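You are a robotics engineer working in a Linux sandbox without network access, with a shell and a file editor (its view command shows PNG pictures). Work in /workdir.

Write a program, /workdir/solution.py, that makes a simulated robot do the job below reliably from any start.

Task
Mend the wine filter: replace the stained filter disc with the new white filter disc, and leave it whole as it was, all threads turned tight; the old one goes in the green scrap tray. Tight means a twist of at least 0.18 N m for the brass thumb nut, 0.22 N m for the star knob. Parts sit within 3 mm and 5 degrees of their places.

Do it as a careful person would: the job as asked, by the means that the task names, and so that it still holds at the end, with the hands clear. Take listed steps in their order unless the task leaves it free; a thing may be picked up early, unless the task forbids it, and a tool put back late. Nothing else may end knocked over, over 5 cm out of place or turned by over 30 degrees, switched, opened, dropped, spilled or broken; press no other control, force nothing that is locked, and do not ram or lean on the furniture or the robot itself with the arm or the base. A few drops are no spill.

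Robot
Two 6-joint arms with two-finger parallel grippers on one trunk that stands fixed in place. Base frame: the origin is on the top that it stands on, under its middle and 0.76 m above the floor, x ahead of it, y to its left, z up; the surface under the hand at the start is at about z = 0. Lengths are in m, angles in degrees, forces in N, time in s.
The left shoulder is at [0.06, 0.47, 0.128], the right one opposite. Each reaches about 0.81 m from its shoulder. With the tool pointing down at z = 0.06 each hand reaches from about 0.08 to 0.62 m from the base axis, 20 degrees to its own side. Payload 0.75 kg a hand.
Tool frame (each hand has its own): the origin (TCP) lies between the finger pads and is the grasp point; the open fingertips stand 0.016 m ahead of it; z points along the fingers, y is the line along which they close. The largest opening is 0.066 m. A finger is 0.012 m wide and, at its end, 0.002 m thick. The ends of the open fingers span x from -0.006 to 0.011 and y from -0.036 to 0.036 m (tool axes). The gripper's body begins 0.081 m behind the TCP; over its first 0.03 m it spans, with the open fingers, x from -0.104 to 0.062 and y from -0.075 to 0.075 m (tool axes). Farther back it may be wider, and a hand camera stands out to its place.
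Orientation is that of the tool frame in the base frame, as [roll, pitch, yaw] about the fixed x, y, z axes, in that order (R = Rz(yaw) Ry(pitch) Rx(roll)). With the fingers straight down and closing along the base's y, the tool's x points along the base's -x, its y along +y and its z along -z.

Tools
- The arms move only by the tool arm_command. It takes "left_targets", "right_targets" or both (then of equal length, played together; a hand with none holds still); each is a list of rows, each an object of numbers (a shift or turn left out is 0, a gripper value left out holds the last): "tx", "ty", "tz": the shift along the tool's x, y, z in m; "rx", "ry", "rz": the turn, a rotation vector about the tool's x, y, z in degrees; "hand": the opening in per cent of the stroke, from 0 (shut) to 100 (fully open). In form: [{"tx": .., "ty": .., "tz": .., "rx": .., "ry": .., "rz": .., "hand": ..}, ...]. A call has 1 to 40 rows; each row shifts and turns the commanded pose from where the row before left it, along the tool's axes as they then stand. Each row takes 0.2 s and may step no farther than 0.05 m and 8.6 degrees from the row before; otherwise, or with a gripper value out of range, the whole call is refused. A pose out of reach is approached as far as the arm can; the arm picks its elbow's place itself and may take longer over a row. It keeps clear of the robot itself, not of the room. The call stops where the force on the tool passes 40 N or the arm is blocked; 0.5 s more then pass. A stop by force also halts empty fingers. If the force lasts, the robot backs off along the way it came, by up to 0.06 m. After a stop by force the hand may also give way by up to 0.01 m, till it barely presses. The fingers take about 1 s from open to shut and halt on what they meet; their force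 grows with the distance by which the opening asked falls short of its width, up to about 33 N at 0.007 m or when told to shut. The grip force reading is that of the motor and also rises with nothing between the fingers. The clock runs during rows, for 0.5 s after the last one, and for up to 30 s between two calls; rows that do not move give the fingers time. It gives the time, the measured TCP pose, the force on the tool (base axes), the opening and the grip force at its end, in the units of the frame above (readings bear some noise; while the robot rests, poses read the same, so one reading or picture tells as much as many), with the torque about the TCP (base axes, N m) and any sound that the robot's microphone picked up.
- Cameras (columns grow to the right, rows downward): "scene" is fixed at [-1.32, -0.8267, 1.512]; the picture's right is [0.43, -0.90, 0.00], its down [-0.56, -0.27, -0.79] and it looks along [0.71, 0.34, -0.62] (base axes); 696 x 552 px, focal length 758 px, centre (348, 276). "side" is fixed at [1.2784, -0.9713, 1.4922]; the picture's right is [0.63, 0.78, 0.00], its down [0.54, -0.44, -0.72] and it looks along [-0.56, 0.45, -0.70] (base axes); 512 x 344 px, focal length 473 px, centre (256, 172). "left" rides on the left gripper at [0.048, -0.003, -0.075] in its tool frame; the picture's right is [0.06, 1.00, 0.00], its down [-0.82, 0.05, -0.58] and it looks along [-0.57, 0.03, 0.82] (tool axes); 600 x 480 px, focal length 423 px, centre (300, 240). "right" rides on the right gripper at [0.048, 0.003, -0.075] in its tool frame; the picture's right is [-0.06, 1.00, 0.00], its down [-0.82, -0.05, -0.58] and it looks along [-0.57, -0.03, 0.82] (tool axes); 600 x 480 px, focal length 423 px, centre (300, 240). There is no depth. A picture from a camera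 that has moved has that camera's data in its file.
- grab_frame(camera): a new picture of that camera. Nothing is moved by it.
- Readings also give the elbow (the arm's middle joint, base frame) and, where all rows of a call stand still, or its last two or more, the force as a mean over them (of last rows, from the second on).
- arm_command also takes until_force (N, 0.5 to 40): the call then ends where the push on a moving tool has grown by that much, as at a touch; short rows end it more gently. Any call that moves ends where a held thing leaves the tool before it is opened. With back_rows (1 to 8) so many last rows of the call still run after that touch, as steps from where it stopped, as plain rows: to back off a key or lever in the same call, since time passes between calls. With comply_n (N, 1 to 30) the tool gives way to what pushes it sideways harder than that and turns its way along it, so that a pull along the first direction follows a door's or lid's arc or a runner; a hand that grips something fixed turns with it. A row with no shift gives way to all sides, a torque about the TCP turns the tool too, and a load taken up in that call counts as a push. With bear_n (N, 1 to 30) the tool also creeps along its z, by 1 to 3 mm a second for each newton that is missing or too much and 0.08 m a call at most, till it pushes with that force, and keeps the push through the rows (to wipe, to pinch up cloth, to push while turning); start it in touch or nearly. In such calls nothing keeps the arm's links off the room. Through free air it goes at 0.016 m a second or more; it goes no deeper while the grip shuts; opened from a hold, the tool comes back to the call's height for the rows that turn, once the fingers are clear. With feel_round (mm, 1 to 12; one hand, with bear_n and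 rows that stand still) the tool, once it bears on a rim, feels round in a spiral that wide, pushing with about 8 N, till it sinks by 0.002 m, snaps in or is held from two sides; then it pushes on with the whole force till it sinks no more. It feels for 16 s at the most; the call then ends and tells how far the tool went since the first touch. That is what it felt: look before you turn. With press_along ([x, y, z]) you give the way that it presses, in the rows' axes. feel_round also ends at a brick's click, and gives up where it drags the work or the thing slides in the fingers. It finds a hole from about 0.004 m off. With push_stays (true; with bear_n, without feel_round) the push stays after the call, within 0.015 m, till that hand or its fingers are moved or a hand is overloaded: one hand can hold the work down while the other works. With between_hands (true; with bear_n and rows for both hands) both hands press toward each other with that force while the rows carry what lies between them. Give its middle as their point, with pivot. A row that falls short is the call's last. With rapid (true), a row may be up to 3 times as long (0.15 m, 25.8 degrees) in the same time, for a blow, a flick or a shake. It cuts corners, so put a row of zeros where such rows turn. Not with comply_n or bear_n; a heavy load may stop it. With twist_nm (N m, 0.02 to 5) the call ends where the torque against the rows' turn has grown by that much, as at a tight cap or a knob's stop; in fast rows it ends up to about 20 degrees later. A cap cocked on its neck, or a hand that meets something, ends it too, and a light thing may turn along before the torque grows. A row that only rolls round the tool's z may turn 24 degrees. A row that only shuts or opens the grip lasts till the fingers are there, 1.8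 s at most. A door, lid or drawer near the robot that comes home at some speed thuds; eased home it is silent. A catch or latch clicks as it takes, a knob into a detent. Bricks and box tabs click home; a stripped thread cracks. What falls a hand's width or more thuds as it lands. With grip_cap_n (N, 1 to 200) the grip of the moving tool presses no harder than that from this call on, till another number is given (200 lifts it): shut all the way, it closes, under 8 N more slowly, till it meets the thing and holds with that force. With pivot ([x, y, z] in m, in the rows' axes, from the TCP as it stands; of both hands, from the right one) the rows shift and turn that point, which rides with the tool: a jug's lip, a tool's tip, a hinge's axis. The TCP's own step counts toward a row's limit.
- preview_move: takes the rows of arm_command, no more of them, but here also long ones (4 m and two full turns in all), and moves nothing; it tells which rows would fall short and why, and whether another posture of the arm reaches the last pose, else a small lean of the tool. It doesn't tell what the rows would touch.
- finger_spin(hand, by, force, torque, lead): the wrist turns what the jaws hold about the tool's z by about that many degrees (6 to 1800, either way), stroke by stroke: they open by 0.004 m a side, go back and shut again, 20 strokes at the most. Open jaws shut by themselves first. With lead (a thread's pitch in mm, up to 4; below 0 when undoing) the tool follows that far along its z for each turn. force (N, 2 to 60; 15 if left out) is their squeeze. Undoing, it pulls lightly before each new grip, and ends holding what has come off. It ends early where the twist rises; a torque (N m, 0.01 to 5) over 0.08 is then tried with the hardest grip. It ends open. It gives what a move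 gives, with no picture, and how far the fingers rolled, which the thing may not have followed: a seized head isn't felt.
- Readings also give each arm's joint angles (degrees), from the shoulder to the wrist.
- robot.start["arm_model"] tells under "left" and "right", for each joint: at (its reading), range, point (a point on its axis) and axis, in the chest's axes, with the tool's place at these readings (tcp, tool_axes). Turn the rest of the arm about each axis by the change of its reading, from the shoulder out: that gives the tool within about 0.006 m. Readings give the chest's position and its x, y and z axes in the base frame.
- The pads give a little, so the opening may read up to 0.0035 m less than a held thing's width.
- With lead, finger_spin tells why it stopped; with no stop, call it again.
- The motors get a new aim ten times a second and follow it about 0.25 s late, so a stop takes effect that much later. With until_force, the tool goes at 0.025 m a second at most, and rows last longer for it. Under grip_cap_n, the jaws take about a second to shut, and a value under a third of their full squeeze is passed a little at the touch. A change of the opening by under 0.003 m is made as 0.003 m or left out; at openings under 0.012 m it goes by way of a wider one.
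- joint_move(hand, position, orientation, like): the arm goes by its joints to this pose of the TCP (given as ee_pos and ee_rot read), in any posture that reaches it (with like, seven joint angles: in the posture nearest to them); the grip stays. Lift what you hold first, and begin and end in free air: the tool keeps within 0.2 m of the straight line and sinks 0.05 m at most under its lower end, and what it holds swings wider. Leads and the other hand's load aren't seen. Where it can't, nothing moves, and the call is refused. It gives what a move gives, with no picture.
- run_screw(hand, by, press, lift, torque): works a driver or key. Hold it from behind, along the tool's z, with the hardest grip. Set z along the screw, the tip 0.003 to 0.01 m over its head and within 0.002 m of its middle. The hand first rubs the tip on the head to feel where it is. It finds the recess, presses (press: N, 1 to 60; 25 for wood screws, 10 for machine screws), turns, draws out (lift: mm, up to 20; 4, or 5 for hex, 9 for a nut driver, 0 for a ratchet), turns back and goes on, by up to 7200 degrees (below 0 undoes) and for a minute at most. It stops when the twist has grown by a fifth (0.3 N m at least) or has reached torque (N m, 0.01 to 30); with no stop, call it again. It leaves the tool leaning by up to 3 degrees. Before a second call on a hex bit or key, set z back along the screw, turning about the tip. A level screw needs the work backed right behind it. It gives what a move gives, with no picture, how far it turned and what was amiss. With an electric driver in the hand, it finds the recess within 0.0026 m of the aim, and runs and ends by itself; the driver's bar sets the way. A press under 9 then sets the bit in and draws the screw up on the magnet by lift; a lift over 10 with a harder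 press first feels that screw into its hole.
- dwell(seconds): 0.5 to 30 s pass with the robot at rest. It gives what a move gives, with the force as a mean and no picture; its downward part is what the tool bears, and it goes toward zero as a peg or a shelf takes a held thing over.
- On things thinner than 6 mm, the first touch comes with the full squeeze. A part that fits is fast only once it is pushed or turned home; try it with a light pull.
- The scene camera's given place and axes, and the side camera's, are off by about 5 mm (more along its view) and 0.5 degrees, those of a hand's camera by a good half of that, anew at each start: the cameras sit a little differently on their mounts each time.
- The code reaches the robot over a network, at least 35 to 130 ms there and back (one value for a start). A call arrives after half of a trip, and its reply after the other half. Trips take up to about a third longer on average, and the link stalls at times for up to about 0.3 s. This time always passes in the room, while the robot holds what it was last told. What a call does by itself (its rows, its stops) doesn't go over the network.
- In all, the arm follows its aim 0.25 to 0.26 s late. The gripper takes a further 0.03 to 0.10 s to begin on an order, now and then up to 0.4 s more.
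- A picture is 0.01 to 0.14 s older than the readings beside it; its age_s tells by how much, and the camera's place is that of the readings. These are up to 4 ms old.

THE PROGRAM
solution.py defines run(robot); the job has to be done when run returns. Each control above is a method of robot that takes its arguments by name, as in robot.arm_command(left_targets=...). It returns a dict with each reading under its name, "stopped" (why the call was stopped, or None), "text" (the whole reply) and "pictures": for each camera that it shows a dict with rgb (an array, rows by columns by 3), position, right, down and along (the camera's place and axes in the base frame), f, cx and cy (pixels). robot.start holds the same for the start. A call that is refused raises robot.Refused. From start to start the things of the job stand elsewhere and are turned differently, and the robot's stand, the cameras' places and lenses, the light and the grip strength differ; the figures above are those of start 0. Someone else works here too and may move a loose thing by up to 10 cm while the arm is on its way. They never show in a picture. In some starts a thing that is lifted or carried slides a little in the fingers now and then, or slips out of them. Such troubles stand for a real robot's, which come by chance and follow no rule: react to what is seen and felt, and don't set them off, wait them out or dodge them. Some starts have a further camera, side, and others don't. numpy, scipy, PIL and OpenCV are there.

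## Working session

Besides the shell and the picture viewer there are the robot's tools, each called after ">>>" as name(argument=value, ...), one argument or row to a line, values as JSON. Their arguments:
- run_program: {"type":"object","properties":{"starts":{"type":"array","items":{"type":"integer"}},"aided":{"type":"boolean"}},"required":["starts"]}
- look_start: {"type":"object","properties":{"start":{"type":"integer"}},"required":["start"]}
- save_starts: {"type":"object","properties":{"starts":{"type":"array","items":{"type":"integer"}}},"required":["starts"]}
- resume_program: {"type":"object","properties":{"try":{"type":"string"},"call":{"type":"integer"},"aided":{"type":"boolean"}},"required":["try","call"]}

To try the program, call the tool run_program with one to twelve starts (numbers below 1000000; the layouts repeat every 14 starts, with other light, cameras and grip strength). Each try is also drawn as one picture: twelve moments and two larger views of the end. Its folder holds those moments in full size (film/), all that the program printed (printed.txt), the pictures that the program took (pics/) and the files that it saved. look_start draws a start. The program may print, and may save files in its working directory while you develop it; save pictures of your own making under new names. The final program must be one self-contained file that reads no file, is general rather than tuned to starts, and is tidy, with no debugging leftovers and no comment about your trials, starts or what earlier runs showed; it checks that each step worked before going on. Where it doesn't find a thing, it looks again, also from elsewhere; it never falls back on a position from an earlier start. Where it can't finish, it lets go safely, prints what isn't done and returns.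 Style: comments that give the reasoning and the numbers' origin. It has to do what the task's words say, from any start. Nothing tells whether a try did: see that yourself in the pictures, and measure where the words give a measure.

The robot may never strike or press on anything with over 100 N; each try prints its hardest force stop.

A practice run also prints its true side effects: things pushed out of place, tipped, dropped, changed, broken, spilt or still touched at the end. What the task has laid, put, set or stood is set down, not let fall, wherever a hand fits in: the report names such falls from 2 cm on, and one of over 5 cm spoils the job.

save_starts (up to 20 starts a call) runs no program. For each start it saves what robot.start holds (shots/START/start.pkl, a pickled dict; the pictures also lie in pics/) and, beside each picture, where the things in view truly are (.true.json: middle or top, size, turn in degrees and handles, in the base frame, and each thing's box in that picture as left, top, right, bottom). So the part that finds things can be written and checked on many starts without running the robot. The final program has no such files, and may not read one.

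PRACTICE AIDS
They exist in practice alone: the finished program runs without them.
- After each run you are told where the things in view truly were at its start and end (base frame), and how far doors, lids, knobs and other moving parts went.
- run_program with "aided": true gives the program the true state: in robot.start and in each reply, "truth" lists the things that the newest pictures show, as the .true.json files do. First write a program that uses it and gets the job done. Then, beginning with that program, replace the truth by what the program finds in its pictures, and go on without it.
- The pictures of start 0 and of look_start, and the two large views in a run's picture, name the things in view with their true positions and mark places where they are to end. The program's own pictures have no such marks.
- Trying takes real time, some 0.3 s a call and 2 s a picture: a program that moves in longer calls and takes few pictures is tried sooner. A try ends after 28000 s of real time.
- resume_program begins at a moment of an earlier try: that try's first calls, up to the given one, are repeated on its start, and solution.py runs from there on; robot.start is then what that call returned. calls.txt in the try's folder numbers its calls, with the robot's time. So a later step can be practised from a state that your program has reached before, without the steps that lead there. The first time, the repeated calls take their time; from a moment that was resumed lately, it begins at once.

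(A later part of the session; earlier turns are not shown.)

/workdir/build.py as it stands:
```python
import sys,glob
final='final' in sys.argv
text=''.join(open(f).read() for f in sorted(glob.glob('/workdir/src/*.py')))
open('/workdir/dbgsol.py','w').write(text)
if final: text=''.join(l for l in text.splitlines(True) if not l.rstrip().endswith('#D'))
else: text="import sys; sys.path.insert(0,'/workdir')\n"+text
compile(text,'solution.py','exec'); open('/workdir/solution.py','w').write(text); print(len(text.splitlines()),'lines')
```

```bash
cd /workdir && sed -n 1,340p src/c_job.py
```

```text
# ---------------------------------------------------------------- The work

TIPS = 0.016  # the fingertips, ahead of the TCP
ROD_TOP = 0.134  # over the table
TRAVEL = 0.2  # a height of the TCP at which the fingertips pass 3 cm over the knob
HIGH = 0.32  # for looking round and resting: over carafe and leaflet, and 0.4 m of table in the picture
MAST = np.zeros(3)  # the robot's own post stands on the table at the origin
STROKE = 165 * RAD  # of the last joint either way, 10 degrees short of its stops
SPIN = 155 * RAD  # the same, less what the other joints' errors may add
LEAN = 45 * RAD  # any more, and the hand's body would touch the table before the fingers do


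def hand_points(opening):
    """Points on the fingers (see finger_edges), the hand's body (from the robot's data), camera and wrist in the tool
    frame, and the margin that each should keep: 1 mm at the tips, and more where the shape is less well known."""
    fingers = [(x + slope * back, side * (opening / 2 + 0.001 + flare * back), TIPS - back)
               for back in (0, 0.01, 0.02, 0.035, 0.05, 0.07) for side in (-1, 1)
               for x, slope in ((-0.0014, -0.355), (0.0084, 0.2)) for flare in (0.1, 0.435)]
    body = [(x, y, z) for x in np.linspace(-0.104, 0.062, 8) for y in np.linspace(-0.075, 0.075, 7) for z in (-0.081, -0.14)
            if abs(x) < 0.035 or abs(y) < 0.03]
    points = np.array(fingers + body + [(0.062, 0, -0.065), (0, 0, -0.2), (0, 0, -0.25)])
    return points, 0.001 + 0.05 * (TIPS - points[:, 2]) + 2 * (TIPS - points[:, 2]) ** 3


class Hand:
    """An arm at work, with what it knows of the table in its own calibrated frame."""

    def __init__(self, robot, side, far):
        self.arm = Arm(robot, side)
        self.far = far  # so far beyond the filter stand tall things that the hand keeps away from
        self.foot = None  # where the filter's axis meets the table
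        self.centred = False  # whether foot has been checked since the last mishap
        self.board = None  # the middle of the new disc's board
        self.stack = []  # the parts on the rod, from below
        self.places = {}  # where each part was last seen
        self.spots = {}  # where each part that comes off is to stand
        self.astray = {}  # parts that may not be upright, each with its likely axis
        self.lean = 0.0  # the hand's lean at which the held part is upright
        self.held = Fit(np.zeros(3), np.eye(3), 0.0)  # the held part's pose in the tool frame

    # What stands where

    def seat(self, part):
        return self.foot + UP * part.seat

    def on_rod(self, place):
        return apart(place, self.foot) < 0.012

    def others(self, part):
        """The places of the parts other than this one."""
        places = {**self.places, **{other: self.seat(other) for other in self.stack}}
        return {other: top for other, top in places.items() if other is not part}

    def things(self, part):
        """What stands about, but for part, as upright cylinders."""
        x, y, z = self.foot
        solids = [(x, y, 2, z - 1, z),  # the table
                  (x, y, 0.082, z, z + 0.034), (x, y, 0.006, z, z + ROD_TOP),  # the filter's base and rod
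                  (*MAST[:2], 0.045, z, 1),
                  (x + self.far + 5, y, 5, z + 0.03, z + 0.21)]  # a wall, in effect, before the tall things
        if self.board is not None:
            solids.append((*self.board[:2], 0.085, z, z + 0.0135))
        for other, top in self.others(part).items():
            solids += [(*top[:2], radius, top[2] + low, top[2] + high) for _, _, radius, low, high in other.solids]
        return solids

    def free_spots(self, part):
        """Places on the table where the part and the hand have room, the nearest to the filter first."""
        # The open fingers need 0.05; the base's nozzles reach out 0.11 and the board's corners 0.106. From 0.24 to 0.48
        # off the shoulder the arm isn't folded up and can still lift the dome over the rod; 0.19 keeps it off the mast.
        room = max(part.radius + 0.01, 0.05)
        taken = [(self.board, 0.106)] + [(spot, other.radius + 0.025) for other, spot in self.spots.items() if other is not part]
        for radius in np.arange(0.115 + room, 0.4, 0.01):
            ring = [self.foot + radius * toward(angle) for angle in np.arange(0, 360, 5) * RAD]
            ring = [(min(apart(spot, place) - size for place, size in taken), tuple(spot)) for spot in ring
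                    if 0.24 < apart(spot, self.arm.shoulder) < 0.48 and apart(spot, MAST) > 0.19 and spot[0] > 0]
            yield from (np.array(spot) for gap, spot in sorted(ring, reverse=True) if gap > room)

    def reserve(self, part):
        self.spots[part] = next(self.free_spots(part), None)
        if self.spots[part] is None:
            raise Failed("there is no room for the %s" % part.name)

    # Looking

    def travel(self, tcp, axes, height=TRAVEL):
        """To tcp, by way of a height that clears the filter."""
        arm = self.arm
        if apart(tcp, arm.tcp) < 0.03:
            return arm.move(tcp, axes)
        if arm.tcp[2] < height - 0.01:
            arm.move(at_height(arm.tcp, height), arm.axes)
        arm.move([at_height(tcp, height), tcp] if tcp[2] < height - 0.01 else tcp, axes)

    def rest(self):
        """Up and back before the hand's own shoulder, out of the other's way."""
        place = at_height(self.arm.shoulder + 0.22 * toward(self.arm.inward * 10 * RAD), HIGH)
        self.travel(place, self.arm.down(place), HIGH)

    def lookouts(self, guess=None):
        """Views from a fan of high poses, the best for guess first; each with the middle of what it shows."""
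        arm = self.arm
        # The pictures overlap by about half. The camera, tilted on the hand, sees the table 0.12 beyond the TCP.
        fan = [at_height(arm.shoulder + radius * toward(arm.inward * bearing * RAD), HIGH)
               for radius, bearing in chain(product((0.25, 0.42), (55, 80, 30, 5)), product([0.15], (35, 95)))]
        fan = [(place, place + 0.12 * toward(arm.bearing(place))) for place in fan if apart(place, MAST) > 0.14]
        for place, middle in fan if guess is None else sorted(fan, key=lambda pair: apart(pair[1], guess)):
            self.travel(place, arm.down(place), HIGH)
            yield arm.look(), middle

    def look_round(self, part, z, guess=None, give=0.003, lean=0.002):
        """Likely places of the upright part with its top at the height z, from one lookout after the other."""
        for view, middle in self.lookouts(guess):
            fit = find(view, part, at_height(middle, z), 0.25, give, lean)
            if fit:
                yield fit.top

    def look_at(self, point, spin, back, z):
        """A view of point from the height z and so far back, turned by spin degrees; None if the robot is in the way."""
        arm = self.arm
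        heading = arm.bearing(point) - arm.inward * spin * RAD
        place = at_height(point - back * toward(heading), z)
        if apart(place, MAST) < 0.15 or apart(place, arm.shoulder) < 0.14:
            return None
        place = arm.in_reach(place, arm.down(place))
        spin = arm.spin(place, turn(UP * (heading - arm.bearing(place))) @ arm.down(place))
        self.travel(place, arm.down(place, np.clip(spin, -SPIN, SPIN)))
        return arm.look()

    def seek_tray(self):
        """The middle of the tray's floor. What shows only in part is looked at squarely, from up to three sides."""
        for view, _ in self.lookouts(self.spots.get(OLD)):
            middle, whole = find_tray(view, self.foot[2])
            for spin in (0, 70, -70):
                view = middle is not None and not whole and self.look_at(middle, spin, 0.12, HIGH)
                if view:
                    middle, whole = find_tray(view, self.foot[2])
            if whole:
                return middle
        raise Failed("the tray can't be found")

    def calibrate(self, part, top, poses):
        """Calibrate the arm on the disc near top; gives its top, or None if the views don't agree. The poses (as for
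        look_at) differ in spin, distance and height, so that each joint's offset shows in its own way."""
        arm = self.arm
        sightings = []
        for pose in poses:
            view = self.look_at(top, *pose)
            fit = view and find(view, part, top, 0.06, 0.015, 0.2)
            if fit:
                sightings.append((arm.q, (fit.top - view.place) @ view.axes, fit.axes[:, 2] @ view.axes))
                top, worst = arm.calibrate(sightings)
                say("cal", mm(top), mm(worst), (arm.errors[:6] / RAD).round(1))  #D
        return top if len(sightings) >= 4 and worst < 0.005 else None

    def plain_axes(self, part, top, spin):
        """Tool axes for the grip from above. The fingers lean outward only by as much as the arm needs to reach."""
        # The stained disc, the farthest from its arm, has to rise over the rod at this lean: see over_rod.
        highest = at_height(top, self.foot[2] + 0.182) if part is OLD and self.on_rod(top) else top + UP * 0.03
        for self.lean in np.arange(0, -41, -4) * RAD:
            if apart(self.arm.in_reach(highest, self.arm.down(top, 0.0, self.lean)), highest) == 0:
                break
        return self.arm.down(top, 0.0 if self.lean else spin, self.lean)

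    def hover(self, part, top, spin=0.0):
        """The top of the upright part that is expected at top, from close by; None if it isn't there at that height."""
        self.travel(top + UP * 0.06, self.plain_axes(part, top, spin))
        fit = find(self.arm.look(), part, top, 0.035)
        return fit.top if fit and abs(fit.top[2] - top[2]) < 0.006 else None

    def possible(self, part, fit, sunk):
        """Whether the part can lie so: no deeper in the table than sunk, no higher than on the rod or the dome, and not
        where the lower disc is."""
        lowest = (fit.top + part.hull @ fit.axes.T)[:, 2].min() - self.foot[2]
        return (-sunk < lowest < (ROD_TOP + 0.015 if apart(fit.top, self.foot) < 0.13 else 0.1)
                and np.linalg.norm(fit.at(part.waist) - self.seat(LOWER) - UP * LOWER.waist) > 0.014)

    def inspect(self, part, point):
        """The pose of a part that lies anyhow at point, from three sides; None if it isn't that part."""
        z = max(point[2] + 0.11, TRAVEL)
        views = (self.look_at(point, spin, 0.04 + 0.7 * (z - point[2]), z) for spin in (0, 70, -70, 130, -130, 35, -35))
        views = list(islice(filter(None, views), 3))
        fits = [agree(views, part, fit) for view in views for fit in find_lying(view, part, point, 0.045, 2)[:3]]
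        fits += [agree(views, part, fit.turned_over(part)) for fit in best_first(fits)[:2]]
        # The dome's faint edges are the easiest to mistake, so more of them have to fit.
        fits = [fit for fit in fits if fit.share > (0.65 if part is DOME else 0.55) and self.possible(part, fit, 0.005)]
        say("  inspect", part.name, [(mm(f.at(-part.height / 2)).tolist(), round(f.tilt / RAD), f.share.round(2).item()) for f in best_first(fits)[:3]])  #D
        things = self.things(part)

        def merit(fit):
            # A part rests on something. The nut and the dome's neck look the same from both ends: they count as
            # lying the way they were last known to, if they can.
            rests = abs(gaps(fit.top + part.hull @ fit.axes.T, things).min()) < 0.004
            return fit.share + 0.08 * rests + 0.2 * (part in (NUT, DOME) and fit.axes[:, 2] @ self.astray.get(part, UP) > 0)

        return max(fits, key=merit, default=None)

    def seek(self, part):
        """The pose of a part that isn't where or as it was left: looked for round there from three sides, then all over
        the table, at the height of the table and of the filter. The two likeliest things in each view are inspected."""
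        say("SEEK", part.name)  #D
        guess = self.places[part]
        known = self.others(part).values()
        aimed = ((self.look_at(guess, spin, 0.11, HIGH), guess) for spin in (0, 80, -80))
        for view, middle in chain(aimed, self.lookouts(guess)):
            if view is None:
                continue
            fits = [fit for z in (0.02, 0.11) for fit in find_lying(view, part, at_height(middle, self.foot[2] + z), 0.25, 6)]
            fits = [fit for fit in best_first(fits) if fit.share > 0.55 and self.possible(part, fit, 0.02)]
            # By its edges alone the dome's neck is easily taken for a hub, the nut or the knob in the same line of sight.
            passed = list(known) if part is DOME else []
            enough = len(passed) + 2
            for fit in fits:
                point = fit.at(part.waist)
                if len(passed) < enough and all(view.off_ray(other, point) > 0.015 for other in passed):
                    say("  candidate", mm(point), round(fit.tilt / RAD), "%.2f" % fit.share)  #D
                    passed.append(point)
                    fit = self.inspect(part, point)
                    if fit:
                        return fit
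        raise Lost("the %s can't be found" % part.name)

    # Taking and setting down

    def grip_place(self, part, top):
        """The TCP's place for the deepest grip. On a thread the fingertips stay 4.5 mm over what lies below, as a stroke
        takes them down by a pitch."""
        depth = part.depth
        if part.pitch and self.on_rod(top):
            depth = min(depth, top[2] - self.seat(part)[2] + part.height - 0.0045)
        return top + UP * (TIPS - depth)

    def close_in(self, part, fit, tcp, axes):
        """Down round the part to tcp, and shut; whether the part is held. On the filter, only a centred grip will do."""
        arm = self.arm
        if not arm.slide(tcp, axes) and arm.tcp[2] > tcp[2] + 0.003:
            return False
        if not arm.settle(tcp, axes) and part in self.stack:
            return False
        say("  ready", mm((arm.tcp - tcp) @ axes))  #D
        self.held = Fit((fit.top - arm.tcp) @ arm.axes, axes.T @ fit.axes, fit.share)
        return arm.shut_on(part)

    def seize(self, part, top, axes):
        """From just above the upright part: a last look, down round it and shut."""
        fit = find(self.arm.look(), part, top, 0.012)
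        if not fit:
            return False
        self.places[part] = fit.top
        if part in self.stack:
            self.foot[:2] = fit.top[:2]
        return self.close_in(part, fit, self.grip_place(part, fit.top), axes)

    def pick(self, part, top, spin):
        """Grip the upright part from above."""
        say("PICK", part.name)  #D
        axes = self.plain_axes(part, top, spin)
        self.travel(top + UP * 0.035, axes)
        if not (self.arm.slide(self.grip_place(part, top) + UP * 0.014, axes, step=0.007) and self.seize(part, top, axes)):
            raise Failed("the %s wasn't gripped" % part.name)

    def in_hand(self, part):
        """Measure anew where the held, upright part's top lies in the tool frame: it may have slid."""
        arm = self.arm
        fit = find(arm.look(), part, self.held_top(), 0.008, 0.004, 0.1, least=0.4)
        if fit:
            say("held", part.name, mm((fit.top - arm.tcp) @ arm.axes), "slid", mm((fit.top - arm.tcp) @ arm.axes - self.held.top), ((fit.axes[:, 2] @ arm.axes)[:2] / RAD).round(1), "share %.2f" % fit.share, arm.opening)  #D
            self.held = self.held._replace(top=(fit.top - arm.tcp) @ arm.axes)

    def held_top(self):
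        return self.arm.tcp + self.arm.axes @ self.held.top

    def hang(self, part, axes):
        """How far the held part hangs below the TCP."""
        return -((self.held.top + part.hull @ self.held.axes.T) @ axes.T)[:, 2].min()

    def present_spin(self):
        return np.clip(self.arm.spin(*self.arm.pose()), -SPIN, SPIN)

    def over_rod(self, part, axes):
        """The TCP's height at which the held part clears the rod, even after sliding down the whole length of its grip."""
        return self.foot[2] + ROD_TOP + self.hang(part, axes) + 0.016

    def lift(self, part):
        """Up off the rod, the peg or the table. On the rod the hand is steered until the bore is off it."""
        arm = self.arm
        start, axes = arm.tcp, arm.axes
        free = min(self.over_rod(part, axes) - 0.02, self.foot[2] + 0.16)
        if not self.on_rod(self.held_top()):
            arm.slide(start + UP * 0.012, axes, step=0.007, play=0.001)
        elif start[2] < free and not arm.slide(at_height(start, free), axes, 0.012, give=0.025, play=0.001):
            raise Failed("the %s sticks on the rod" % part.name)
        if part in self.stack:
            self.stack.remove(part)

    def put_down(self, part, spot, spin):
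        """Carry the held part to spot, lower it till it stands, and let go."""
        say("PUT", part.name, mm(spot))  #D
        arm = self.arm
        axes = arm.down(spot, spin, self.lean)
        height = self.over_rod(part, axes)
        arm.move([at_height(arm.tcp, height), at_height(spot, height), spot + UP * (self.hang(part, axes) + 0.04)], axes)
        axis = axes @ self.held.axes[:, 2]
        if angle_between(axis, UP) < 8 * RAD:
            self.in_hand(part)
        tcp = at_height(spot - axes @ self.held.top, spot[2] + self.hang(part, axes))
        arm.move(tcp + UP * 0.014, axes)
        arm.slide(tcp - UP * 0.01, axes, 0.005, give=0.007)
        say("down at", mm(arm.tcp - tcp))  #D
        self.places[part] = at_height(self.held_top(), spot[2] + part.height)
        arm.let_go()
        arm.move(at_height(arm.tcp, self.places[part][2] + 0.06), axes)
        self.astray[part] = axis
        if angle_between(axis, UP) < 30 * RAD:  # it tips back onto its foot; locate() sees whether it did
            del self.astray[part]

    # A part that has fallen or been moved

    def room(self, tcp, axes, things, opening=0.066):
        """By how much the hand at this pose keeps its margins to the things."""
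        points, margins = hand_points(opening)
        return (gaps(tcp + points @ axes.T, things) - margins).min()

    def choose_grip(self, part, fit, passed):
        """TCP, spin and lean for a grip across the part's axis, as nearly from its top as the arm and the room allow.
        The fingers close along a level line, so that the hand can come straight down."""
        arm, things = self.arm, self.things(part)
        point, axis = fit.at(part.grasp), fit.axes[:, 2]
        # Spins go in steps of 15 degrees from the one that closes square to the axis.
        across = (np.arctan2(axis[1], axis[0]) - arm.bearing(point)) % (15 * RAD)
        grips = []
        for spin, lean in product(across + np.arange(-180, 166, 15) * RAD, np.linspace(-LEAN, LEAN, 9)):
            axes = arm.down(point, spin, lean)
            held = axis @ axes
            askew = abs(np.arctan2(held[0], -held[2]))
            if abs(held[1]) > 0.2 or askew > 150 * RAD or any(abs(spin - other) < 40 * RAD for other in passed):
                continue
            for past in (0.013, 0.009, 0.006, 0.003):  # how far the fingertips reach past the point
```

```bash
cd /workdir && sed -n 341,700p src/c_job.py
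```

```text
                tcp = point - axes @ [0.003, 0, TIPS - past]
                if self.room((tcp - fit.top) @ fit.axes, fit.axes.T @ axes, part.solids, part.width + 0.014) < -0.0015:
                    continue
                room = self.room(tcp, axes, things)
                # In radians: turning to be done later counts most, and 1 more if it needs a second grip; a shallow
                # grip counts up to 0.7, and each millimetre of missing room 0.4.
                cost = (askew + 0.8 * abs(lean) + 2 * abs(held[1]) + 0.05 * abs(spin) + (askew > LEAN + 15 * RAD)
                        + 0.002 / past - 20 * min(room, 0.01) - 400 * min(room, 0))
                grips.append((cost, tuple(tcp), spin, lean))
        for cost, tcp, spin, lean in sorted(grips):
            if arm.reaches(np.array(tcp), spin, lean):
                say("  grip plan", mm(np.array(tcp)), round(spin / RAD), round(lean / RAD), "cost %.2f" % cost)  #D
                return np.array(tcp), spin, lean
        raise Lost("the %s lies where the hand can't take it" % part.name)

    def choose_spot(self, part, leans):
        """A spot and a spin at which the hand can lean by each of these angles: the first with room, else the roomiest."""
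        arm, things, now = self.arm, self.things(part), self.present_spin()
        best = None
        for spot in chain([self.spots[part]], [] if part is OLD else self.free_spots(part)):
            for spin in sorted(np.arange(-150, 151, 30) * RAD, key=lambda spin: abs(spin - now)):
                tcp = spot + UP * max(self.hang(part, arm.down(spot, spin, leans[0])), 0.025)
                room = min(self.room(tcp, arm.down(spot, spin, lean), things) for lean in leans)
                if (best is None or room > best[0] + 0.002) and all(arm.reaches(tcp, spin, lean) for lean in leans):
                    if room > 0:
                        return spot, spin
                    best = room, spot, spin
        if best is None:
            raise Failed("there is no room to stand the %s up" % part.name)
        return best[1:]

    def stand_up(self, part, fit, passed):
        """Take the part as it lies and set it down on its spot: upright if the hand's lean allows, else on its side,
        from where the next grip can stand it up. passed holds the spins of grips that have come to nothing."""
        say("STAND UP", part.name, mm(fit.top), round(fit.tilt / RAD))  #D
        arm = self.arm
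        tcp, spin, lean = self.choose_grip(part, fit, passed)
        passed.append(spin)
        axes, above = arm.down(tcp, spin, lean), at_height(tcp, max(tcp[2] + 0.07, TRAVEL))
        self.travel(above, arm.down(tcp, spin))
        arm.move(above, axes)
        arm.move(tcp + UP * 0.045, axes)
        # A last look from the grip's own posture takes out what is left of the arm's errors.
        seen = refine([arm.look()], part.rims, fit.top, fit.axes, 0.002, 0.03, (14, 10, 6, 3, 2))
        say("  last look", mm(seen.top - fit.top), "%.2f" % seen.share)  #D
        if seen.share > 0.45 and np.linalg.norm(seen.top - fit.top) < 0.01:
            fit, tcp = seen, tcp + seen.at(part.grasp) - fit.at(part.grasp)
        if not (arm.slide(tcp + UP * 0.012, axes, step=0.008) and self.close_in(part, fit, tcp, axes)):
            raise Failed("the %s wasn't gripped" % part.name)
        passed.clear()
        self.lift(part)
        # A part that is set down up to 25 degrees askew rights itself.
        askew = np.arctan2(self.held.axes[0, 2], -self.held.axes[2, 2])
        aim = 0.0 if abs(askew) < LEAN + 25 * RAD else np.sign(askew) * np.pi / 2
        self.lean = np.clip(askew - aim, -LEAN, LEAN)
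        spot, new_spin = self.choose_spot(part, [self.lean, -np.sign(aim) * LEAN] if aim else [self.lean])
        self.spots[part] = spot
        height = max(TRAVEL, *(self.over_rod(part, arm.down(tcp, spin, tilt)) for tilt in (lean, 0, self.lean)))
        arm.move(at_height(arm.tcp, height), axes)
        if abs(lean) + abs(self.lean) > 20 * RAD:  # spin with the fingers down, clear of the stretched wrist
            arm.move(at_height(arm.tcp, height), arm.down(tcp, spin))
            arm.move(at_height(spot, height), arm.down(spot, new_spin))
            arm.move(at_height(spot, height), arm.down(spot, new_spin, self.lean))
        self.put_down(part, spot, new_spin)
        self.straighten()

    def straighten(self):
        """Straight up, and the fingers straight down again."""
        arm = self.arm
        above = at_height(arm.tcp, max(arm.tcp[2], TRAVEL))
        arm.move(above, arm.axes)
        arm.move(above, arm.down(above, self.present_spin()))

    # Threads

    def regrip(self, part, top, q6):
        """Open, wind the wrist back to q6 and grip again, centred anew: the base may have shifted. Gives the top."""
        arm = self.arm
        for _ in range(3):
            arm.let_go()
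            arm.roll(q6 - arm.q[5])
            axes = arm.down(top, arm.spin(*arm.pose()))
            arm.nudge(self.grip_place(part, top) + UP * 0.011, axes)
            if self.seize(part, top, axes):
                return self.places[part]
        raise Failed("the %s can't be gripped again" % part.name)

    def comes_up(self):
        """A light pull, too weak to lift the filter: whether the held part is off its thread."""
        arm = self.arm
        return arm.slide(arm.tcp + UP * 0.008, arm.down(arm.tcp, arm.spin(*arm.pose())), give=0.0075, play=0.001)

    def unscrew(self, part):
        """Stroke by stroke, each nearly a turn, till the part comes up; six strokes are to spare."""
        arm, top = self.arm, self.places[part]
        for stroke in range(int(part.thread / part.pitch) + 6):
            arm.press(0.004)
            angle = STROKE - arm.q[5]
            arm.roll(angle, 18)
            if self.comes_up():
                say("OFF after", stroke + 1)  #D
                return
            top = self.regrip(part, top + UP * part.pitch * angle / (2 * np.pi), -STROKE)
        raise Failed("the %s doesn't come off" % part.name)

    def thread_on(self, part):
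        """Bring the held part over the rod and down it, to its seat or the beginning of its thread."""
        say("FIT", part.name)  #D
        arm = self.arm
        axes = arm.down(self.foot, self.present_spin(), self.lean)
        height = self.over_rod(part, axes)
        # The wide dome can go down round the rod unsteered, till its neck is 5 cm over the rod's end.
        entry = min(height, self.foot[2] + 0.195)
        arm.move([at_height(arm.tcp, height), at_height(self.foot, height), at_height(self.foot, entry)], axes)
        self.in_hand(part)
        rest = self.seat(part) + UP * part.thread
        tcp = rest - axes @ self.held.top
        # Short, steered steps onto the rod's end, longer ones along it, and at last a push beyond the seat.
        arm.slide(at_height(tcp, arm.tcp[2] - 0.016), axes)
        if arm.tcp[2] < tcp[2] + 0.02 or arm.slide(tcp + UP * 0.014, axes, 0.008, give=0.009, play=0.001):
            arm.slide(tcp - UP * 0.008, axes, 0.005, give=0.008, play=0.001)
        self.in_hand(part)
        say("fitted", part.name, mm(self.held_top() - rest))  #D
        if self.held_top()[2] > rest[2] + 0.0045:
            raise Failed("the %s doesn't go on" % part.name)
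        # The nut's thread takes only one way up; the other way, it slides on down the rod.
        if part is NUT and self.held_top()[2] < rest[2] - 0.005:
            self.held = self.held.turned_over(part)
            raise Failed("the %s is upside down" % part.name)
        self.places[part] = rest
        self.stack.append(part)

    def screw_on(self, part):
        """Run the held part down its thread and tighten it.

        The twist that is read includes the wrist's friction, which is taken from the strokes that run free. The last
        turn is made in short steps, till the twist beyond that friction is 1.6 times what is asked, or 1.25 times in
        three steps running: the margin covers the friction's scatter of about 0.05 N m.
        """
        arm, top = self.arm, self.places[part]
        friction = []
        for stroke in range(int(part.thread / part.pitch) + 6):
            arm.press(0.006)
            start = arm.q[5]
            if top[2] - self.seat(part)[2] > part.pitch + 0.0012:
                # More than a stroke from the seat; the stop on twist guards against a crossed thread.
                if arm.roll(-STROKE - start, 15, still=3, twist_nm=0.25):
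                    friction.append(arm.twist)
            else:
                free, firm = np.median(friction or [0.16]), 0  # 0.16: this wrist's usual friction
                while arm.q[5] > -STROKE + 5 * RAD:
                    arm.roll(-(4 if arm.twist - free > 0.05 else 15) * RAD, still=3)
                    firm = firm + 1 if arm.twist - free > 1.25 * part.tight else 0
                    if arm.twist - free > 1.6 * part.tight or firm == 3:
                        say("TIGHT", arm.twist, friction)  #D
                        return
            if stroke == 0 and self.comes_up():
                raise Failed("the %s's thread doesn't take" % part.name)
            top = self.regrip(part, top + UP * part.pitch * (arm.q[5] - start) / (2 * np.pi), STROKE)
        raise Failed("the %s doesn't get tight" % part.name)

    # The steps of the job

    def locate(self, part, spin, passed):
        """The top of the part, upright on the rod or on its spot. One that is elsewhere is first brought to its spot."""
        for _ in range(5):
            top = None if part in self.astray else self.hover(part, self.places[part], spin)
            if top is not None:
                self.places[part] = top
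                return top
            fit = self.seek(part)
            self.places[part] = fit.top
            if part in self.stack:
                # Level and at its height, it is still on the rod: the whole filter has been moved.
                if fit.tilt < 4 * RAD and -0.004 < fit.top[2] - self.seat(part)[2] < part.thread + 0.004:
                    self.foot[:2] = fit.top[:2]
                    self.astray.pop(part, None)
                    continue
                self.stack.remove(part)
            self.astray[part] = fit.axes[:, 2]
            if part not in self.spots:
                self.reserve(part)
            self.stand_up(part, fit, passed)
        raise Failed("the %s doesn't stay upright" % part.name)

    def centre(self):
        """Find the filter's axis by the uppermost part on it, and see that this sits at its height."""
        part = self.stack[-1]
        for guess in chain([self.seat(part)], self.look_round(part, self.seat(part)[2], self.foot)):
            top = self.hover(part, guess)
            say("SEATED", part.name, top is not None and mm(top - self.seat(part)))  #D
            if top is not None and -0.005 < top[2] - self.seat(part)[2] < 0.003:
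                if part.pitch or apart(top, self.foot) > 0.0015:  # a disc or the dome sits off the axis by its play
                    self.foot[:2] = top[:2]
                self.places[part], self.centred = top, True
                return
        raise Failed("the %s isn't seen in its place" % part.name)

    def take_off(self, part, passed):
        """From wherever it is, bring the part to its spot, and see that it stands there."""
        spin = -SPIN if part.pitch else 0.0
        self.places.setdefault(part, self.seat(part))
        top = self.locate(part, spin, passed)
        if part in self.stack or apart(top, self.spots[part]) > 0.04:
            self.pick(part, top, spin)
            if part.pitch and part in self.stack:
                self.unscrew(part)
            self.lift(part)
            self.put_down(part, self.spots[part], self.present_spin())
            self.locate(part, self.present_spin(), passed)

    def put_on(self, part, passed):
        """From wherever it is, bring the part to its seat, tighten it, and see that it sits there."""
        spin = SPIN if part.pitch else 0.0
        top = self.locate(part, spin, passed)
        if part not in self.stack and not self.centred:
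            self.centre()
            top = self.locate(part, spin, passed)
        self.pick(part, top, spin)
        if part not in self.stack or not part.pitch:
            self.lift(part)
            self.thread_on(part)
        if part.pitch:
            self.screw_on(part)
        self.arm.let_go()
        self.arm.move(at_height(self.arm.tcp, self.seat(part)[2] + 0.06), self.arm.axes)
        self.centre()
        self.spots.pop(part, None)

    def withdraw(self):
        """Leave a step that went wrong: what is held is set down on its spot, or left on its thread; the hand goes up."""
        arm, part = self.arm, self.arm.load
        if part and not (part.pitch and part in self.stack and not self.comes_up()):
            if part not in self.spots:
                self.reserve(part)
            self.lift(part)
            self.put_down(part, self.spots[part], self.present_spin())
        arm.let_go()
        self.straighten()

    def persist(self, step, part):
        """Do a step; after a slip or a miss, look afresh and do it again."""
        passed, failed = [], False
        for _ in range(6):
            try:
                if failed:
                    self.withdraw()
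                return step(part, passed)
            except Lost:
                raise
            except Failed as why:
                print("Trying again:", why)
                say("AGAIN", why)  #D
                failed, self.centred = True, False
                if isinstance(why, Slipped):
                    self.astray[part], self.places[part] = UP, self.held_top()
        raise Failed("the %s couldn't be brought to its place" % part.name)


def survey(worker, helper):
    """Calibrate the left arm on the new disc, find the filter, and choose where its parts are to wait."""
    worker.arm.wake()
    helper.arm.wake()
    helper.rest()
    on_board = 0.042  # the board's 0.014 and the disc's own height
    for top in worker.look_round(NEW, on_board, give=0.015, lean=0.2):
        top = worker.calibrate(NEW, top, [(50, 0.08, 0.25), (-40, 0.09, 0.2), (10, 0.06, 0.13), (70, 0.1, 0.21),
                                          (-120, 0.08, 0.21), (130, 0.15, 0.22), (135, 0.2, 0.21)])
        if top is not None:
            break
    else:
        raise Failed("the new disc can't be found")
    worker.places[NEW], worker.board = top, top - UP * on_board
    table = worker.board[2]
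    # The search begins straight ahead of the mast, where both arms reach.
    for top in worker.look_round(KNOB, table + KNOB.seat, at_height(top * [1, 0, 0], table)):
        top = worker.hover(KNOB, top)
        if top is not None:
            break
    else:
        raise Failed("the filter can't be found")
    worker.foot, worker.stack = at_height(top, table), [LOWER, OLD, NUT, DOME, KNOB]
    for part in (DOME, KNOB, NUT):
        worker.reserve(part)


def scrap(worker, helper):
    """Calibrate the right arm on the stained disc, find the tray, and lay the disc in it."""
    worker.rest()
    for top in helper.look_round(OLD, OLD.seat, worker.foot, give=0.015, lean=0.2):
        top = helper.calibrate(OLD, top, [(-25, 0.15, 0.27), (40, 0.1, 0.22), (0, 0.12, 0.25), (-25, 0.07, 0.19),
                                          (-55, 0.11, 0.24), (-85, 0.08, 0.21)])
        if top is not None:
            break
    else:
        raise Failed("the stained disc can't be found")
    helper.foot, helper.stack = top - UP * OLD.seat, [LOWER, OLD]
    # The tray is loose too, so it is found again afterwards; 0.03 off its middle the disc would lie on its rim.
    for _ in range(3):
        helper.spots[OLD] = helper.seek_tray()
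        if OLD not in helper.stack and apart(helper.places[OLD], helper.spots[OLD]) < 0.03:
            break
        helper.persist(helper.take_off, OLD)
    else:
        raise Failed("the stained disc isn't in the tray")
    helper.rest()
    worker.stack.remove(OLD)
    worker.centre()


def steps(worker, helper):
    """The steps of the job in their order, each with its name."""
    yield "find the new disc and the filter", partial(survey, worker, helper)
    for part in (KNOB, DOME, NUT):
        yield "take off the " + part.name, partial(worker.persist, worker.take_off, part)
    yield "lay the stained disc in the tray", partial(scrap, worker, helper)
    for part in (NEW, NUT, DOME, KNOB):
        yield ("tighten the " if part.pitch else "put on the ") + part.name, partial(worker.persist, worker.put_on, part)
    yield "take the hands away", worker.rest


def run(robot):
    robot = Proxy(robot)  #D
    # Glass and carafe stand from 0.29 beyond the filter on the left, the leaflet from 0.2 on the right.
    hands = Hand(robot, "left", far=0.29), Hand(robot, "right", far=0.2)
    to_do = dict(steps(*hands))
    try:
        for name, step in list(to_do.items()):
            step()
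            del to_do[name]
        print("The filter is mended.")
    except (Failed, robot.Refused) as why:
        print("Stopped: %s. Not done: %s." % (why, "; ".join(to_do)))
        say("FAILED", why)  #D
        for hand in hands:
            try:
                hand.withdraw()
                hand.rest()
            except (Failed, robot.Refused) as why:
                print("The %s hand isn't clear: %s." % (hand.arm.side, why))
    finally:  #D
        robot.finish()  #D
```

```bash
cd /workdir && cat t_dome2.py && cat off.py && cat ex_chaos.py && cat dq.sh && cat hook.py && ls runs | tail -30
```

```text
from t_dome import *
rng=np.random.default_rng(0); ims=[]
for R,s,txt,have,T in cases():
    done=0
    for k in [int(m) for m in re.findall(r'^(\d+) \d+ +inspect dome',txt,re.M)]:
        ns=[n for n in sorted(have) if n<=k][-3:]
        if not all(n in T for n in ns): continue
        views=[R.view(n) for n in ns]; c=np.array(T[ns[-1]]['centre'])
        if max(np.abs(v.project(c)-[300,240]).max() for v in views)>170 or done>=2: continue
        done+=1; t0=time.time(); point=c+rng.normal(0,.012,3); part=DOME
        fits=[agree(views,part,fit) for view in views for fit in find_lying(view,part,point,0.045,2)[:3]]
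        fits+=[agree(views,part,fit.turned_over(part)) for fit in best_first(fits)[:2]]
        fits=best_first(fits)
        print(s,k,'t',T[ns[-1]]['tilt'],'%.0fs'%(time.time()-t0),[(round(np.linalg.norm(f.at(-.048)-c)*1e3),round(f.tilt/RAD),round(float(f.share),2)) for f in fits[:5]])
        if fits: ims.append(draw(views[0],fits[0]))
sheet(ims[:20],5,width=1400)
import glob,pickle,sys
from dbgsol import *
import hook
from PIL import Image
class Run:
    def __init__(s,run,start=None):
        s.dir=d=sorted(glob.glob('/workdir/runs/%03d_start%s'%(run,'*' if start is None else start)))[0]
        s.log,s.views=pickle.load(open(d+'/log.pkl','rb')),pickle.load(open(d+'/views.pkl','rb'))
        class R: start=s.log[0][2]
        s.arms={k:Arm(R,k) for k in ('left','right')}
    def rgb(s,n,side):
        files=sorted(glob.glob(s.dir+'/pics/*.png'),key=lambda f:int(f.split('/')[-1].split('_')[0])); grabs=[i for i,l in enumerate(s.log) if l[0]=='grab_frame']
        import json; want=s.log[n][2]['pictures'][side]; f=[f for f in files if side in f and (lambda j:np.allclose(j['position'],want['position'],atol=1e-4) and np.allclose(j['right'],want['right'],atol=1e-4) and j.get('age_s')==want.get('age_s'))(json.load(open(f[:-3]+'json')))][0]
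        return np.array(Image.open(f).convert('RGB'))
    def view(s,n):
        tag,side,i,q,err,op=[v for v in s.views if v[2]==n][0][:6]; a=s.arms[side]; a.q,a.errors,a.opening=q,err,op
        pic=dict(s.log[i][2]['pictures'][side]); pic['rgb']=s.rgb(i,side); v=a.view_of(pic); v.tool=a.pose(); v.truth=s.log[i][2].get('truth'); v.tag=tag; v.arm=a
        return v
def crop(v,c,half=110,scale=3,rings=(),axes=np.eye(3),gain=1.0,img=None):
    u=np.round(v.project(np.array(c))).astype(int); M=np.float32([[scale,0,-(u[0]-half)*scale],[0,scale,-(u[1]-half)*scale]])
    im=cv2.warpAffine(np.clip((v.raw if img is None else img)*float(gain),0,255).astype(np.uint8),M,(2*half*scale,)*2,flags=cv2.INTER_CUBIC)
    for r in rings:
        P=c+r.points@axes.T
        if r.half: P=P[r.half*((v.place-P)*(r.outward@axes.T)).sum(1)>0]
        for p in v.project(P): cv2.circle(im,tuple(np.round((p-u+half)*scale).astype(int)),1,(255,0,0) if r.coarse else (0,255,0),-1)
    return im
def sheet(ims,c,name='a',width=1400):
    ims=list(ims)
    while len(ims)%c: ims.append(ims[0]*0)
    im=np.vstack([np.hstack(ims[i:i+c]) for i in range(0,len(ims),c)]); s=min(1,width/im.shape[1])
    Image.fromarray(cv2.resize(im,None,fx=s,fy=s,interpolation=cv2.INTER_AREA)).save('/workdir/v/%s.png'%name)
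import sys; sys.path.insert(0,'/workdir')
import dbgsol as S
from dbgsol import *
ODDS={'star knob':0.4,'dome':0.6,'thumb nut':0.3,'stained disc':0.7,'new disc':0.7}
def run(robot):
    rng=np.random.default_rng(int(abs(robot.start['pictures']['scene']['position'][0])*1e6))
    done=set(); send0=Arm.send
    def send(self,told,hand=None,still=1,**o):
        f,g=sys._getframe(2).f_code.co_name,sys._getframe(3).f_code.co_name
        if self.load and f=='move' and g in('put_down','thread_on') and len(told)>6 and (self.load,g) not in done:
            part=self.load; done.add((part,g))
            if rng.random()<ODDS[part.name] and not (part is NEW and g=='put_down'):
                k=rng.integers(1,len(told)-1); rows=[]
                for n,q in enumerate(told[:k+2]):
                    new=self.rows_between(self.q_told,q); self.q_told=q
                    if n==k: new[0]['hand']=100
                    rows+=new
                self.read(self.robot.arm_command(**{self.side+'_targets':rows})); self.load=None
                say('CHAOS',part.name,g,k,len(told),mm(self.tcp))
                raise Slipped('the %s was dropped'%part.name)
        return send0(self,told,hand,still,**o)
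    Arm.send=send
    S.run(robot)
#!/bin/bash
# brief log
/workdir/dg.sh "$@" | grep -v -E "nudge|[lr] move|marks|roll|# look_at *$" | sed -E 's/; (glass|water|orange|apple|fruit|disc board|board|leaflet|base|scrap|green)[^;]*//g' | cut -c1-170
import pickle, numpy as np
np.set_printoptions(suppress=True, precision=4, linewidth=250)
P=None
def mm(v): return (np.asarray(v)*1000).round(1)
def say(*a):
    if P is None:
        if VERBOSE: print(*a)
        return
    with open('dbg.txt','a') as f: print('%d %.0f'%(len(P.log)-1,P.t),*a,file=f)
VERBOSE=False
def saw(arm):
    import sys
    f=sys._getframe(2); tag=f.f_code.co_name+' '+getattr(f.f_locals.get('part'),'name','')
    P.views.append((tag,arm.side,len(P.log)-1,arm.q.copy(),arm.errors.copy(),arm.opening))
    say('#',tag,changed(P.log[-1][2].get('truth')))
class Proxy:
    def __init__(s, robot):
        global P; P=s; _last.clear()
        s._r = robot; s.views = []; s.start = robot.start; s.Refused = robot.Refused; s.log = [('start', {}, robot.start)]; s.t=0
    def __getattr__(s, name):
        def call(**kw):
            r = getattr(s._r, name)(**kw); q=dict(r); s.t=r.get('t',s.t)
            q['pictures']={k:{a:b for a,b in p.items() if a!='rgb'} for k,p in r.get('pictures',{}).items()}
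            s.log.append((name, kw, q))
            e=[l for l in r['text'].split('\n') if not l.startswith(('t:','left_','right_','chest','head','left joints','right joints'))]
            if name!='grab_frame' and e: say('EVENT',str(e)[:260])
            return r
        return call
    def finish(s):
        if any(r[2].get('truth') for r in s.log[:1]):
            r=s._r.grab_frame(camera='scene'); say('# end',changed(r.get('truth')))
        pickle.dump(s.log, open('log.pkl', 'wb')); pickle.dump(s.views, open('views.pkl', 'wb'))
_last={}
def changed(truth):
    out=[]
    for t in truth or []:
        if 'centre' not in t: continue
        n=t['name'].replace('filter ','').replace('brass thumb ','').replace('star ','').replace('wine ','').replace(' disc','')
        v=(tuple(round(x*1000) for x in t['centre']),t.get('tilt'),t.get('yaw'))
        if v not in _last.setdefault(n,[]):
            _last[n]=(_last[n]+[v])[-(2 if n=='white' else 1):]; out.append('%s %s t%s y%s'%(n,*v))
    return '; '.join(out)
def restore(robot, run, start, call, foot):
    """Hands as they were at that call of an earlier run."""
    import glob, dbgsol
    d=glob.glob('/workdir/runs/%03d_start%s'%(run,start))[0]
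    log,views=pickle.load(open(d+'/log.pkl','rb')),pickle.load(open(d+'/views.pkl','rb'))
    class R: start=log[0][2]
    hands=[]
    for side in ('left','right'):
        h=dbgsol.Hand(R,side,0.29 if side=='left' else 0.2); h.arm.robot=robot
        mine=[v for v in views if v[1]==side]
        if mine: h.arm.errors=mine[-1][4].copy()
        h.arm.read(robot.start); h.arm.wake(); h.foot=np.array(foot); hands.append(h)
    robot.log[0]=('start',{},log[0][2])
    return hands
def counter(name):
    import os
    f='/workdir/%s.cnt'%name; n=int(open(f).read()) if os.path.exists(f) else 0
    open(f,'w').write(str(n+1)); return n
def truth_of(robot,name,cams=('scene','side','left')):
    for c in cams:
        try: r=robot._r.grab_frame(camera=c)
        except Exception: continue
        t=[t for t in r['truth'] if t['name'].endswith(name) and 'centre' in t and abs(t['centre'][2]-0.048)+abs(t['centre'][0]-0.245)+abs(t['centre'][1]+0.007)>0.005]
        if t: return t[0]
033_start3
034_start3
035_start3
036_start3
037_start3
038_start3
039_start1
039_start2
039_start4
040_start14
040_start19
040_start22
040_start24
040_start25
040_start26
040_start27
041_start29
041_start30
042_start42
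042_start43
042_start44
042_start45
042_start46
042_start47
042_start48
042_start49
042_start50
042_start52
042_start53
042_start54
```

```bash
cd /workdir && cat t_dome.py && python3 build.py && time python3 t_dome2.py
```

```text
from off import *
import re,time
def cases():
    for run,starts in ((42,(42,43,45,46,47,48,49,50,53)),(32,(3,)),(33,(3,))):
        for s in starts:
            R=Run(run,s); txt=open(R.dir+'/dbg.txt').read()
            have={v[2]:v for v in R.views}
            truth=None; T={}
            for n in sorted(have):
                t=[t for t in R.log[n][2].get('truth') or [] if t['name']=='filter dome']
                if t: T[n]=t[0]
            yield R,s,txt,have,T
def draw(v,fit,part=DOME,half=130):
    u=np.round(v.project(fit.at(part.waist))).astype(int); sc=1.35; M=np.float32([[sc,0,-(u[0]-half)*sc],[0,sc,-(u[1]-half)*sc]])
    im=cv2.warpAffine(v.raw,M,(350,350),flags=cv2.INTER_CUBIC)
    for r in part.rims:
        P=fit.top+r.points[r.shown((v.place-fit.top)@fit.axes)]@fit.axes.T
        for p in v.project(P): cv2.circle(im,tuple(np.round((p-u+half)*sc).astype(int)),1,(255,0,0),-1)
    return im
if __name__=='__main__':
    # blob search in the wide views
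    for R,s,txt,have,T in cases():
        seeks=[int(m) for m in re.findall(r'^(\d+) \d+ SEEK dome',txt,re.M)]
        for k in seeks[:2]:
            wide=[n for n in have if k<n<k+60 and n in T and R.arms['left'].fk(have[n][3])[0][2]>.29][:3]
            for n in wide:
                v=R.view(n); c=np.array(T[n]['centre']); mid=at_height(v.tool[0]-v.tool[1][:,0]*.12,.06)
                got=search(v,DOME.blob,mid-UP*DOME.waist,.25,.008,4)
                print(s,n,'t',T[n]['tilt'],c,'px',v.project(c).round(),[round(v.off_ray(c,g+UP*DOME.waist)*1e3) for g in got])
1485 lines
42 240 t 0 1s [(20, 61, 0.26), (87, 58, 0.23), (37, 9, 0.22), (17, 128, 0.22), (28, 177, 0.19)]
42 251 t 0 2s [(33, 61, 0.22), (28, 46, 0.2), (27, 35, 0.19), (34, 18, 0.18), (36, 56, 0.17)]
43 223 t 19 2s [(67, 91, 0.3), (32, 114, 0.25), (20, 60, 0.25), (87, 137, 0.24), (47, 66, 0.23)]
43 269 t 19 2s [(40, 105, 0.21), (36, 111, 0.19), (38, 67, 0.17), (48, 112, 0.16), (41, 76, 0.16)]
45 211 t 0 1s [(7, 1, 0.6), (48, 30, 0.18), (33, 84, 0.18), (47, 82, 0.18), (47, 82, 0.17)]
45 769 t 0 1s [(58, 8, 0.19), (46, 101, 0.19), (65, 20, 0.18), (64, 20, 0.17), (65, 19, 0.16)]
46 248 t 0 1s [(30, 82, 0.23), (20, 11, 0.23), (7, 23, 0.22), (7, 27, 0.22), (31, 171, 0.22)]
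46 865 t 0 1s [(5, 0, 0.61), (7, 7, 0.32), (30, 179, 0.22), (30, 179, 0.22), (26, 119, 0.19)]
47 849 t 0 1s [(29, 177, 0.2), (10, 11, 0.2), (29, 176, 0.2), (4, 12, 0.18), (51, 20, 0.18)]
48 209 t 21 2s [(28, 43, 0.29), (36, 96, 0.23), (53, 36, 0.21), (28, 65, 0.2), (32, 68, 0.18)]
48 997 t 90 1s [(6, 80, 0.28), (17, 108, 0.21), (53, 82, 0.19), (40, 142, 0.19), (27, 63, 0.19)]
49 249 t 0 1s [(5, 1, 0.6), (7, 6, 0.27), (32, 179, 0.25), (53, 20, 0.19), (62, 18, 0.18)]
50 196 t 89 2s [(6, 88, 0.39), (6, 88, 0.39), (7, 88, 0.39), (6, 89, 0.39), (23, 100, 0.25)]
50 204 t 89 2s [(8, 89, 0.39), (8, 89, 0.39), (18, 49, 0.26), (20, 91, 0.26), (8, 15, 0.24)]
53 824 t 162 2s [(4, 161, 0.56), (4, 161, 0.56), (4, 161, 0.56), (4, 161, 0.55), (31, 18, 0.3)]
53 835 t 162 2s [(2, 163, 0.71), (2, 163, 0.69), (2, 163, 0.69), (2, 163, 0.69), (2, 163, 0.69)]
real	0m44.047s
user	0m43.446s
sys	0m0.380s
```

```bash
cd /workdir && diff old/src_042/a_vision.py src/a_vision.py; diff old/src_042/b_arm.py src/b_arm.py; diff old/src_042/c_job.py src/c_job.py; for s in 42 43 45 46 47 48 49 50 53; do grep -h -E "CHAOS dome|inspect dome|STAND UP dome" runs/042_start$s/dbg.txt | cut -c1-150 | sed "s/^/$s: /" | head -7; done
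```

```text
111a112,114
>         # The dome's wall makes the table some 7 % more yellow. Neutral greys do too, but they also look redder.
>         yellow, red = (cv2.GaussianBlur(self.channel[name], (0, 0), 1.5) for name in ("yellow", "red"))
>         self.channel["tinted"] = ((abs(yellow - 0.075) < 0.045) & (abs(red) < 0.028)).astype(np.float32)
203c206
<                  phases=(0,), pitch=0.0, thread=0.0, tight=0.0):
---
>                  blob=None, phases=(0,), pitch=0.0, thread=0.0, tight=0.0):
207c210
<         self.rings, self.rims, self.phases = rings, rims, phases
---
>         self.rings, self.rims, self.blob, self.phases = rings, rims, blob or rings, phases
238c241
<     """The clear wall shows hardly any edges, so the dome is found, and held, by its neck."""
---
>     """Held, and placed exactly, by its steel neck; the faint tint of its clear wall tells how it lies."""
242,243c245,249
<     rims = [Rim(solids[:1], radius, end, "colour", 0, step=0.02) for radius in (0.018, 0.0067) for end in (0, -0.0125)]
<     return Part("dome", solids, rings, rims, width=0.0351, depth=0.0117, seat=0.126, grasp=-0.006, waist=-0.00625)
---
>     rims = [Rim(solids, radius, height, "yellow", -1, step=0.012, outline=True)
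>             for radius, height in ((0.045, -0.0125), (0.063, -0.03), (0.063, -0.096))]
>     rims += [Rim(solids[:1], radius, end, "colour", 0, step=0.02, coarse=False) for radius in (0.018, 0.0067) for end in (0, -0.0125)]
>     return Part("dome", solids, rings, rims, width=0.0351, depth=0.0117, seat=0.126, grasp=-0.006, waist=-0.054,
>                 blob=[Ring(0.064, -0.054, "tinted", -1, step=0.2)])
381,382c387,388
<     size, fits = part.rings[0].radius, []
<     for top in search(view, part.rings, guess - UP * part.waist, reach, size / 8, count):
---
>     size, fits = part.blob[0].radius, []
>     for top in search(view, part.blob, guess - UP * part.waist, reach, size / 8, count):
42: 188 265   inspect dome []
42: 197 278   inspect dome []
42: 208 295   inspect dome []
42: 231 323   inspect dome []
42: 240 342   inspect dome []
42: 251 361   inspect dome []
42: 260 370   inspect dome []
43: 189 252 CHAOS dome put_down 4 17 [212.2  34.  256.3]
43: 203 271   inspect dome []
43: 212 284   inspect dome []
43: 223 302   inspect dome []
43: 226 309   inspect dome [([-6.3, -75.7, 121.8], 78, 0.76), ([-0.9, -15.7, 141.8], 112, 0.75), ([82.7, -21.8, 125.9], 68, 0.73)]
43: 226 309 STAND UP dome [ -7.4 -28.8 131.7] 78
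43: 248 335   inspect dome []
45: 197 264 CHAOS dome put_down 8 17 [121.5 123.8 254.1]
45: 211 281   inspect dome [([129.5, 113.8, 132.4], 180, 0.95), ([129.5, 113.8, 132.4], 180, 0.95), ([129.5, 113.9, 132.4], 180, 0.95)]
45: 211 281 STAND UP dome [129.4 113.6  96.9] 0
45: 745 1001 CHAOS dome thread_on 2 17 [ 88.3 171.3 223.3]
45: 760 1026   inspect dome []
45: 769 1040   inspect dome [([94.5, 122.6, 48.8], 0, 0.95), ([94.5, 122.9, 132.3], 180, 0.95), ([94.5, 122.9, 132.3], 180, 0.94)]
45: 769 1040 STAND UP dome [ 94.5 122.8  96.8] 0
46: 181 252 CHAOS dome put_down 8 18 [144.3 106.7 260.2]
46: 195 270   inspect dome []
46: 204 286   inspect dome []
46: 215 307   inspect dome []
46: 224 321   inspect dome []
46: 240 350   inspect dome []
46: 248 369   inspect dome [([-115.5, 333.9, 132.3], 180, 0.86), ([-115.5, 333.9, 132.3], 180, 0.86), ([-115.4, 334.1, 48.8], 0, 0.85)]
47: 835 1165 CHAOS dome thread_on 5 17 [113.9 155.1 249.7]
47: 849 1184   inspect dome [([93.8, 174.6, 49.7], 0, 0.93), ([93.8, 174.5, 49.8], 0, 0.93), ([94.3, 175.0, 133.3], 180, 0.92)]
47: 849 1184 STAND UP dome [ 94.1 174.8  97.7] 0
48: 163 219 CHAOS dome put_down 6 17 [219.8  59.5 251.3]
48: 177 237   inspect dome []
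48: 186 251   inspect dome []
48: 197 270   inspect dome []
48: 209 288   inspect dome [([150.3, 48.1, 97.8], 21, 0.95), ([178.9, 59.0, 175.5], 159, 0.94), ([179.0, 59.1, 175.4], 158, 0.93)]
48: 209 288 STAND UP dome [166.8  54.3 142.4] 21
48: 901 1191 CHAOS dome thread_on 9 16 [190.7  55.  256.5]
49: 214 293 CHAOS dome put_down 13 17 [ 89.3 173.1 198. ]
49: 228 313   inspect dome []
49: 237 333   inspect dome []
49: 249 353   inspect dome [([23.3, 126.8, 130.7], 180, 0.94), ([23.4, 126.9, 47.2], 0, 0.93), ([23.3, 126.8, 130.7], 180, 0.93)]
49: 249 353 STAND UP dome [ 23.4 126.8  95.2] 0
50: 182 252 CHAOS dome put_down 12 18 [ 89.1 172.6 255.8]
50: 196 269   inspect dome []
50: 204 283   inspect dome []
50: 216 301   inspect dome []
50: 224 314   inspect dome []
50: 236 343   inspect dome []
50: 245 355   inspect dome []
53: 801 1097 CHAOS dome thread_on 10 18 [191.1  54.8 251.2]
53: 815 1117   inspect dome []
53: 824 1134   inspect dome []
53: 835 1150   inspect dome [([2.6, -6.3, 60.9], 106, 0.67), ([2.6, -5.9, 61.8], 106, 0.66)]
53: 835 1150 STAND UP dome [-32.4  23.7  47.6] 106
53: 852 1180   inspect dome [([49.1, 96.9, 55.9], 164, 0.69), ([49.1, 97.0, 55.9], 164, 0.68)]
53: 852 1180 STAND UP dome [51.9 83.8  9.8] 164
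```

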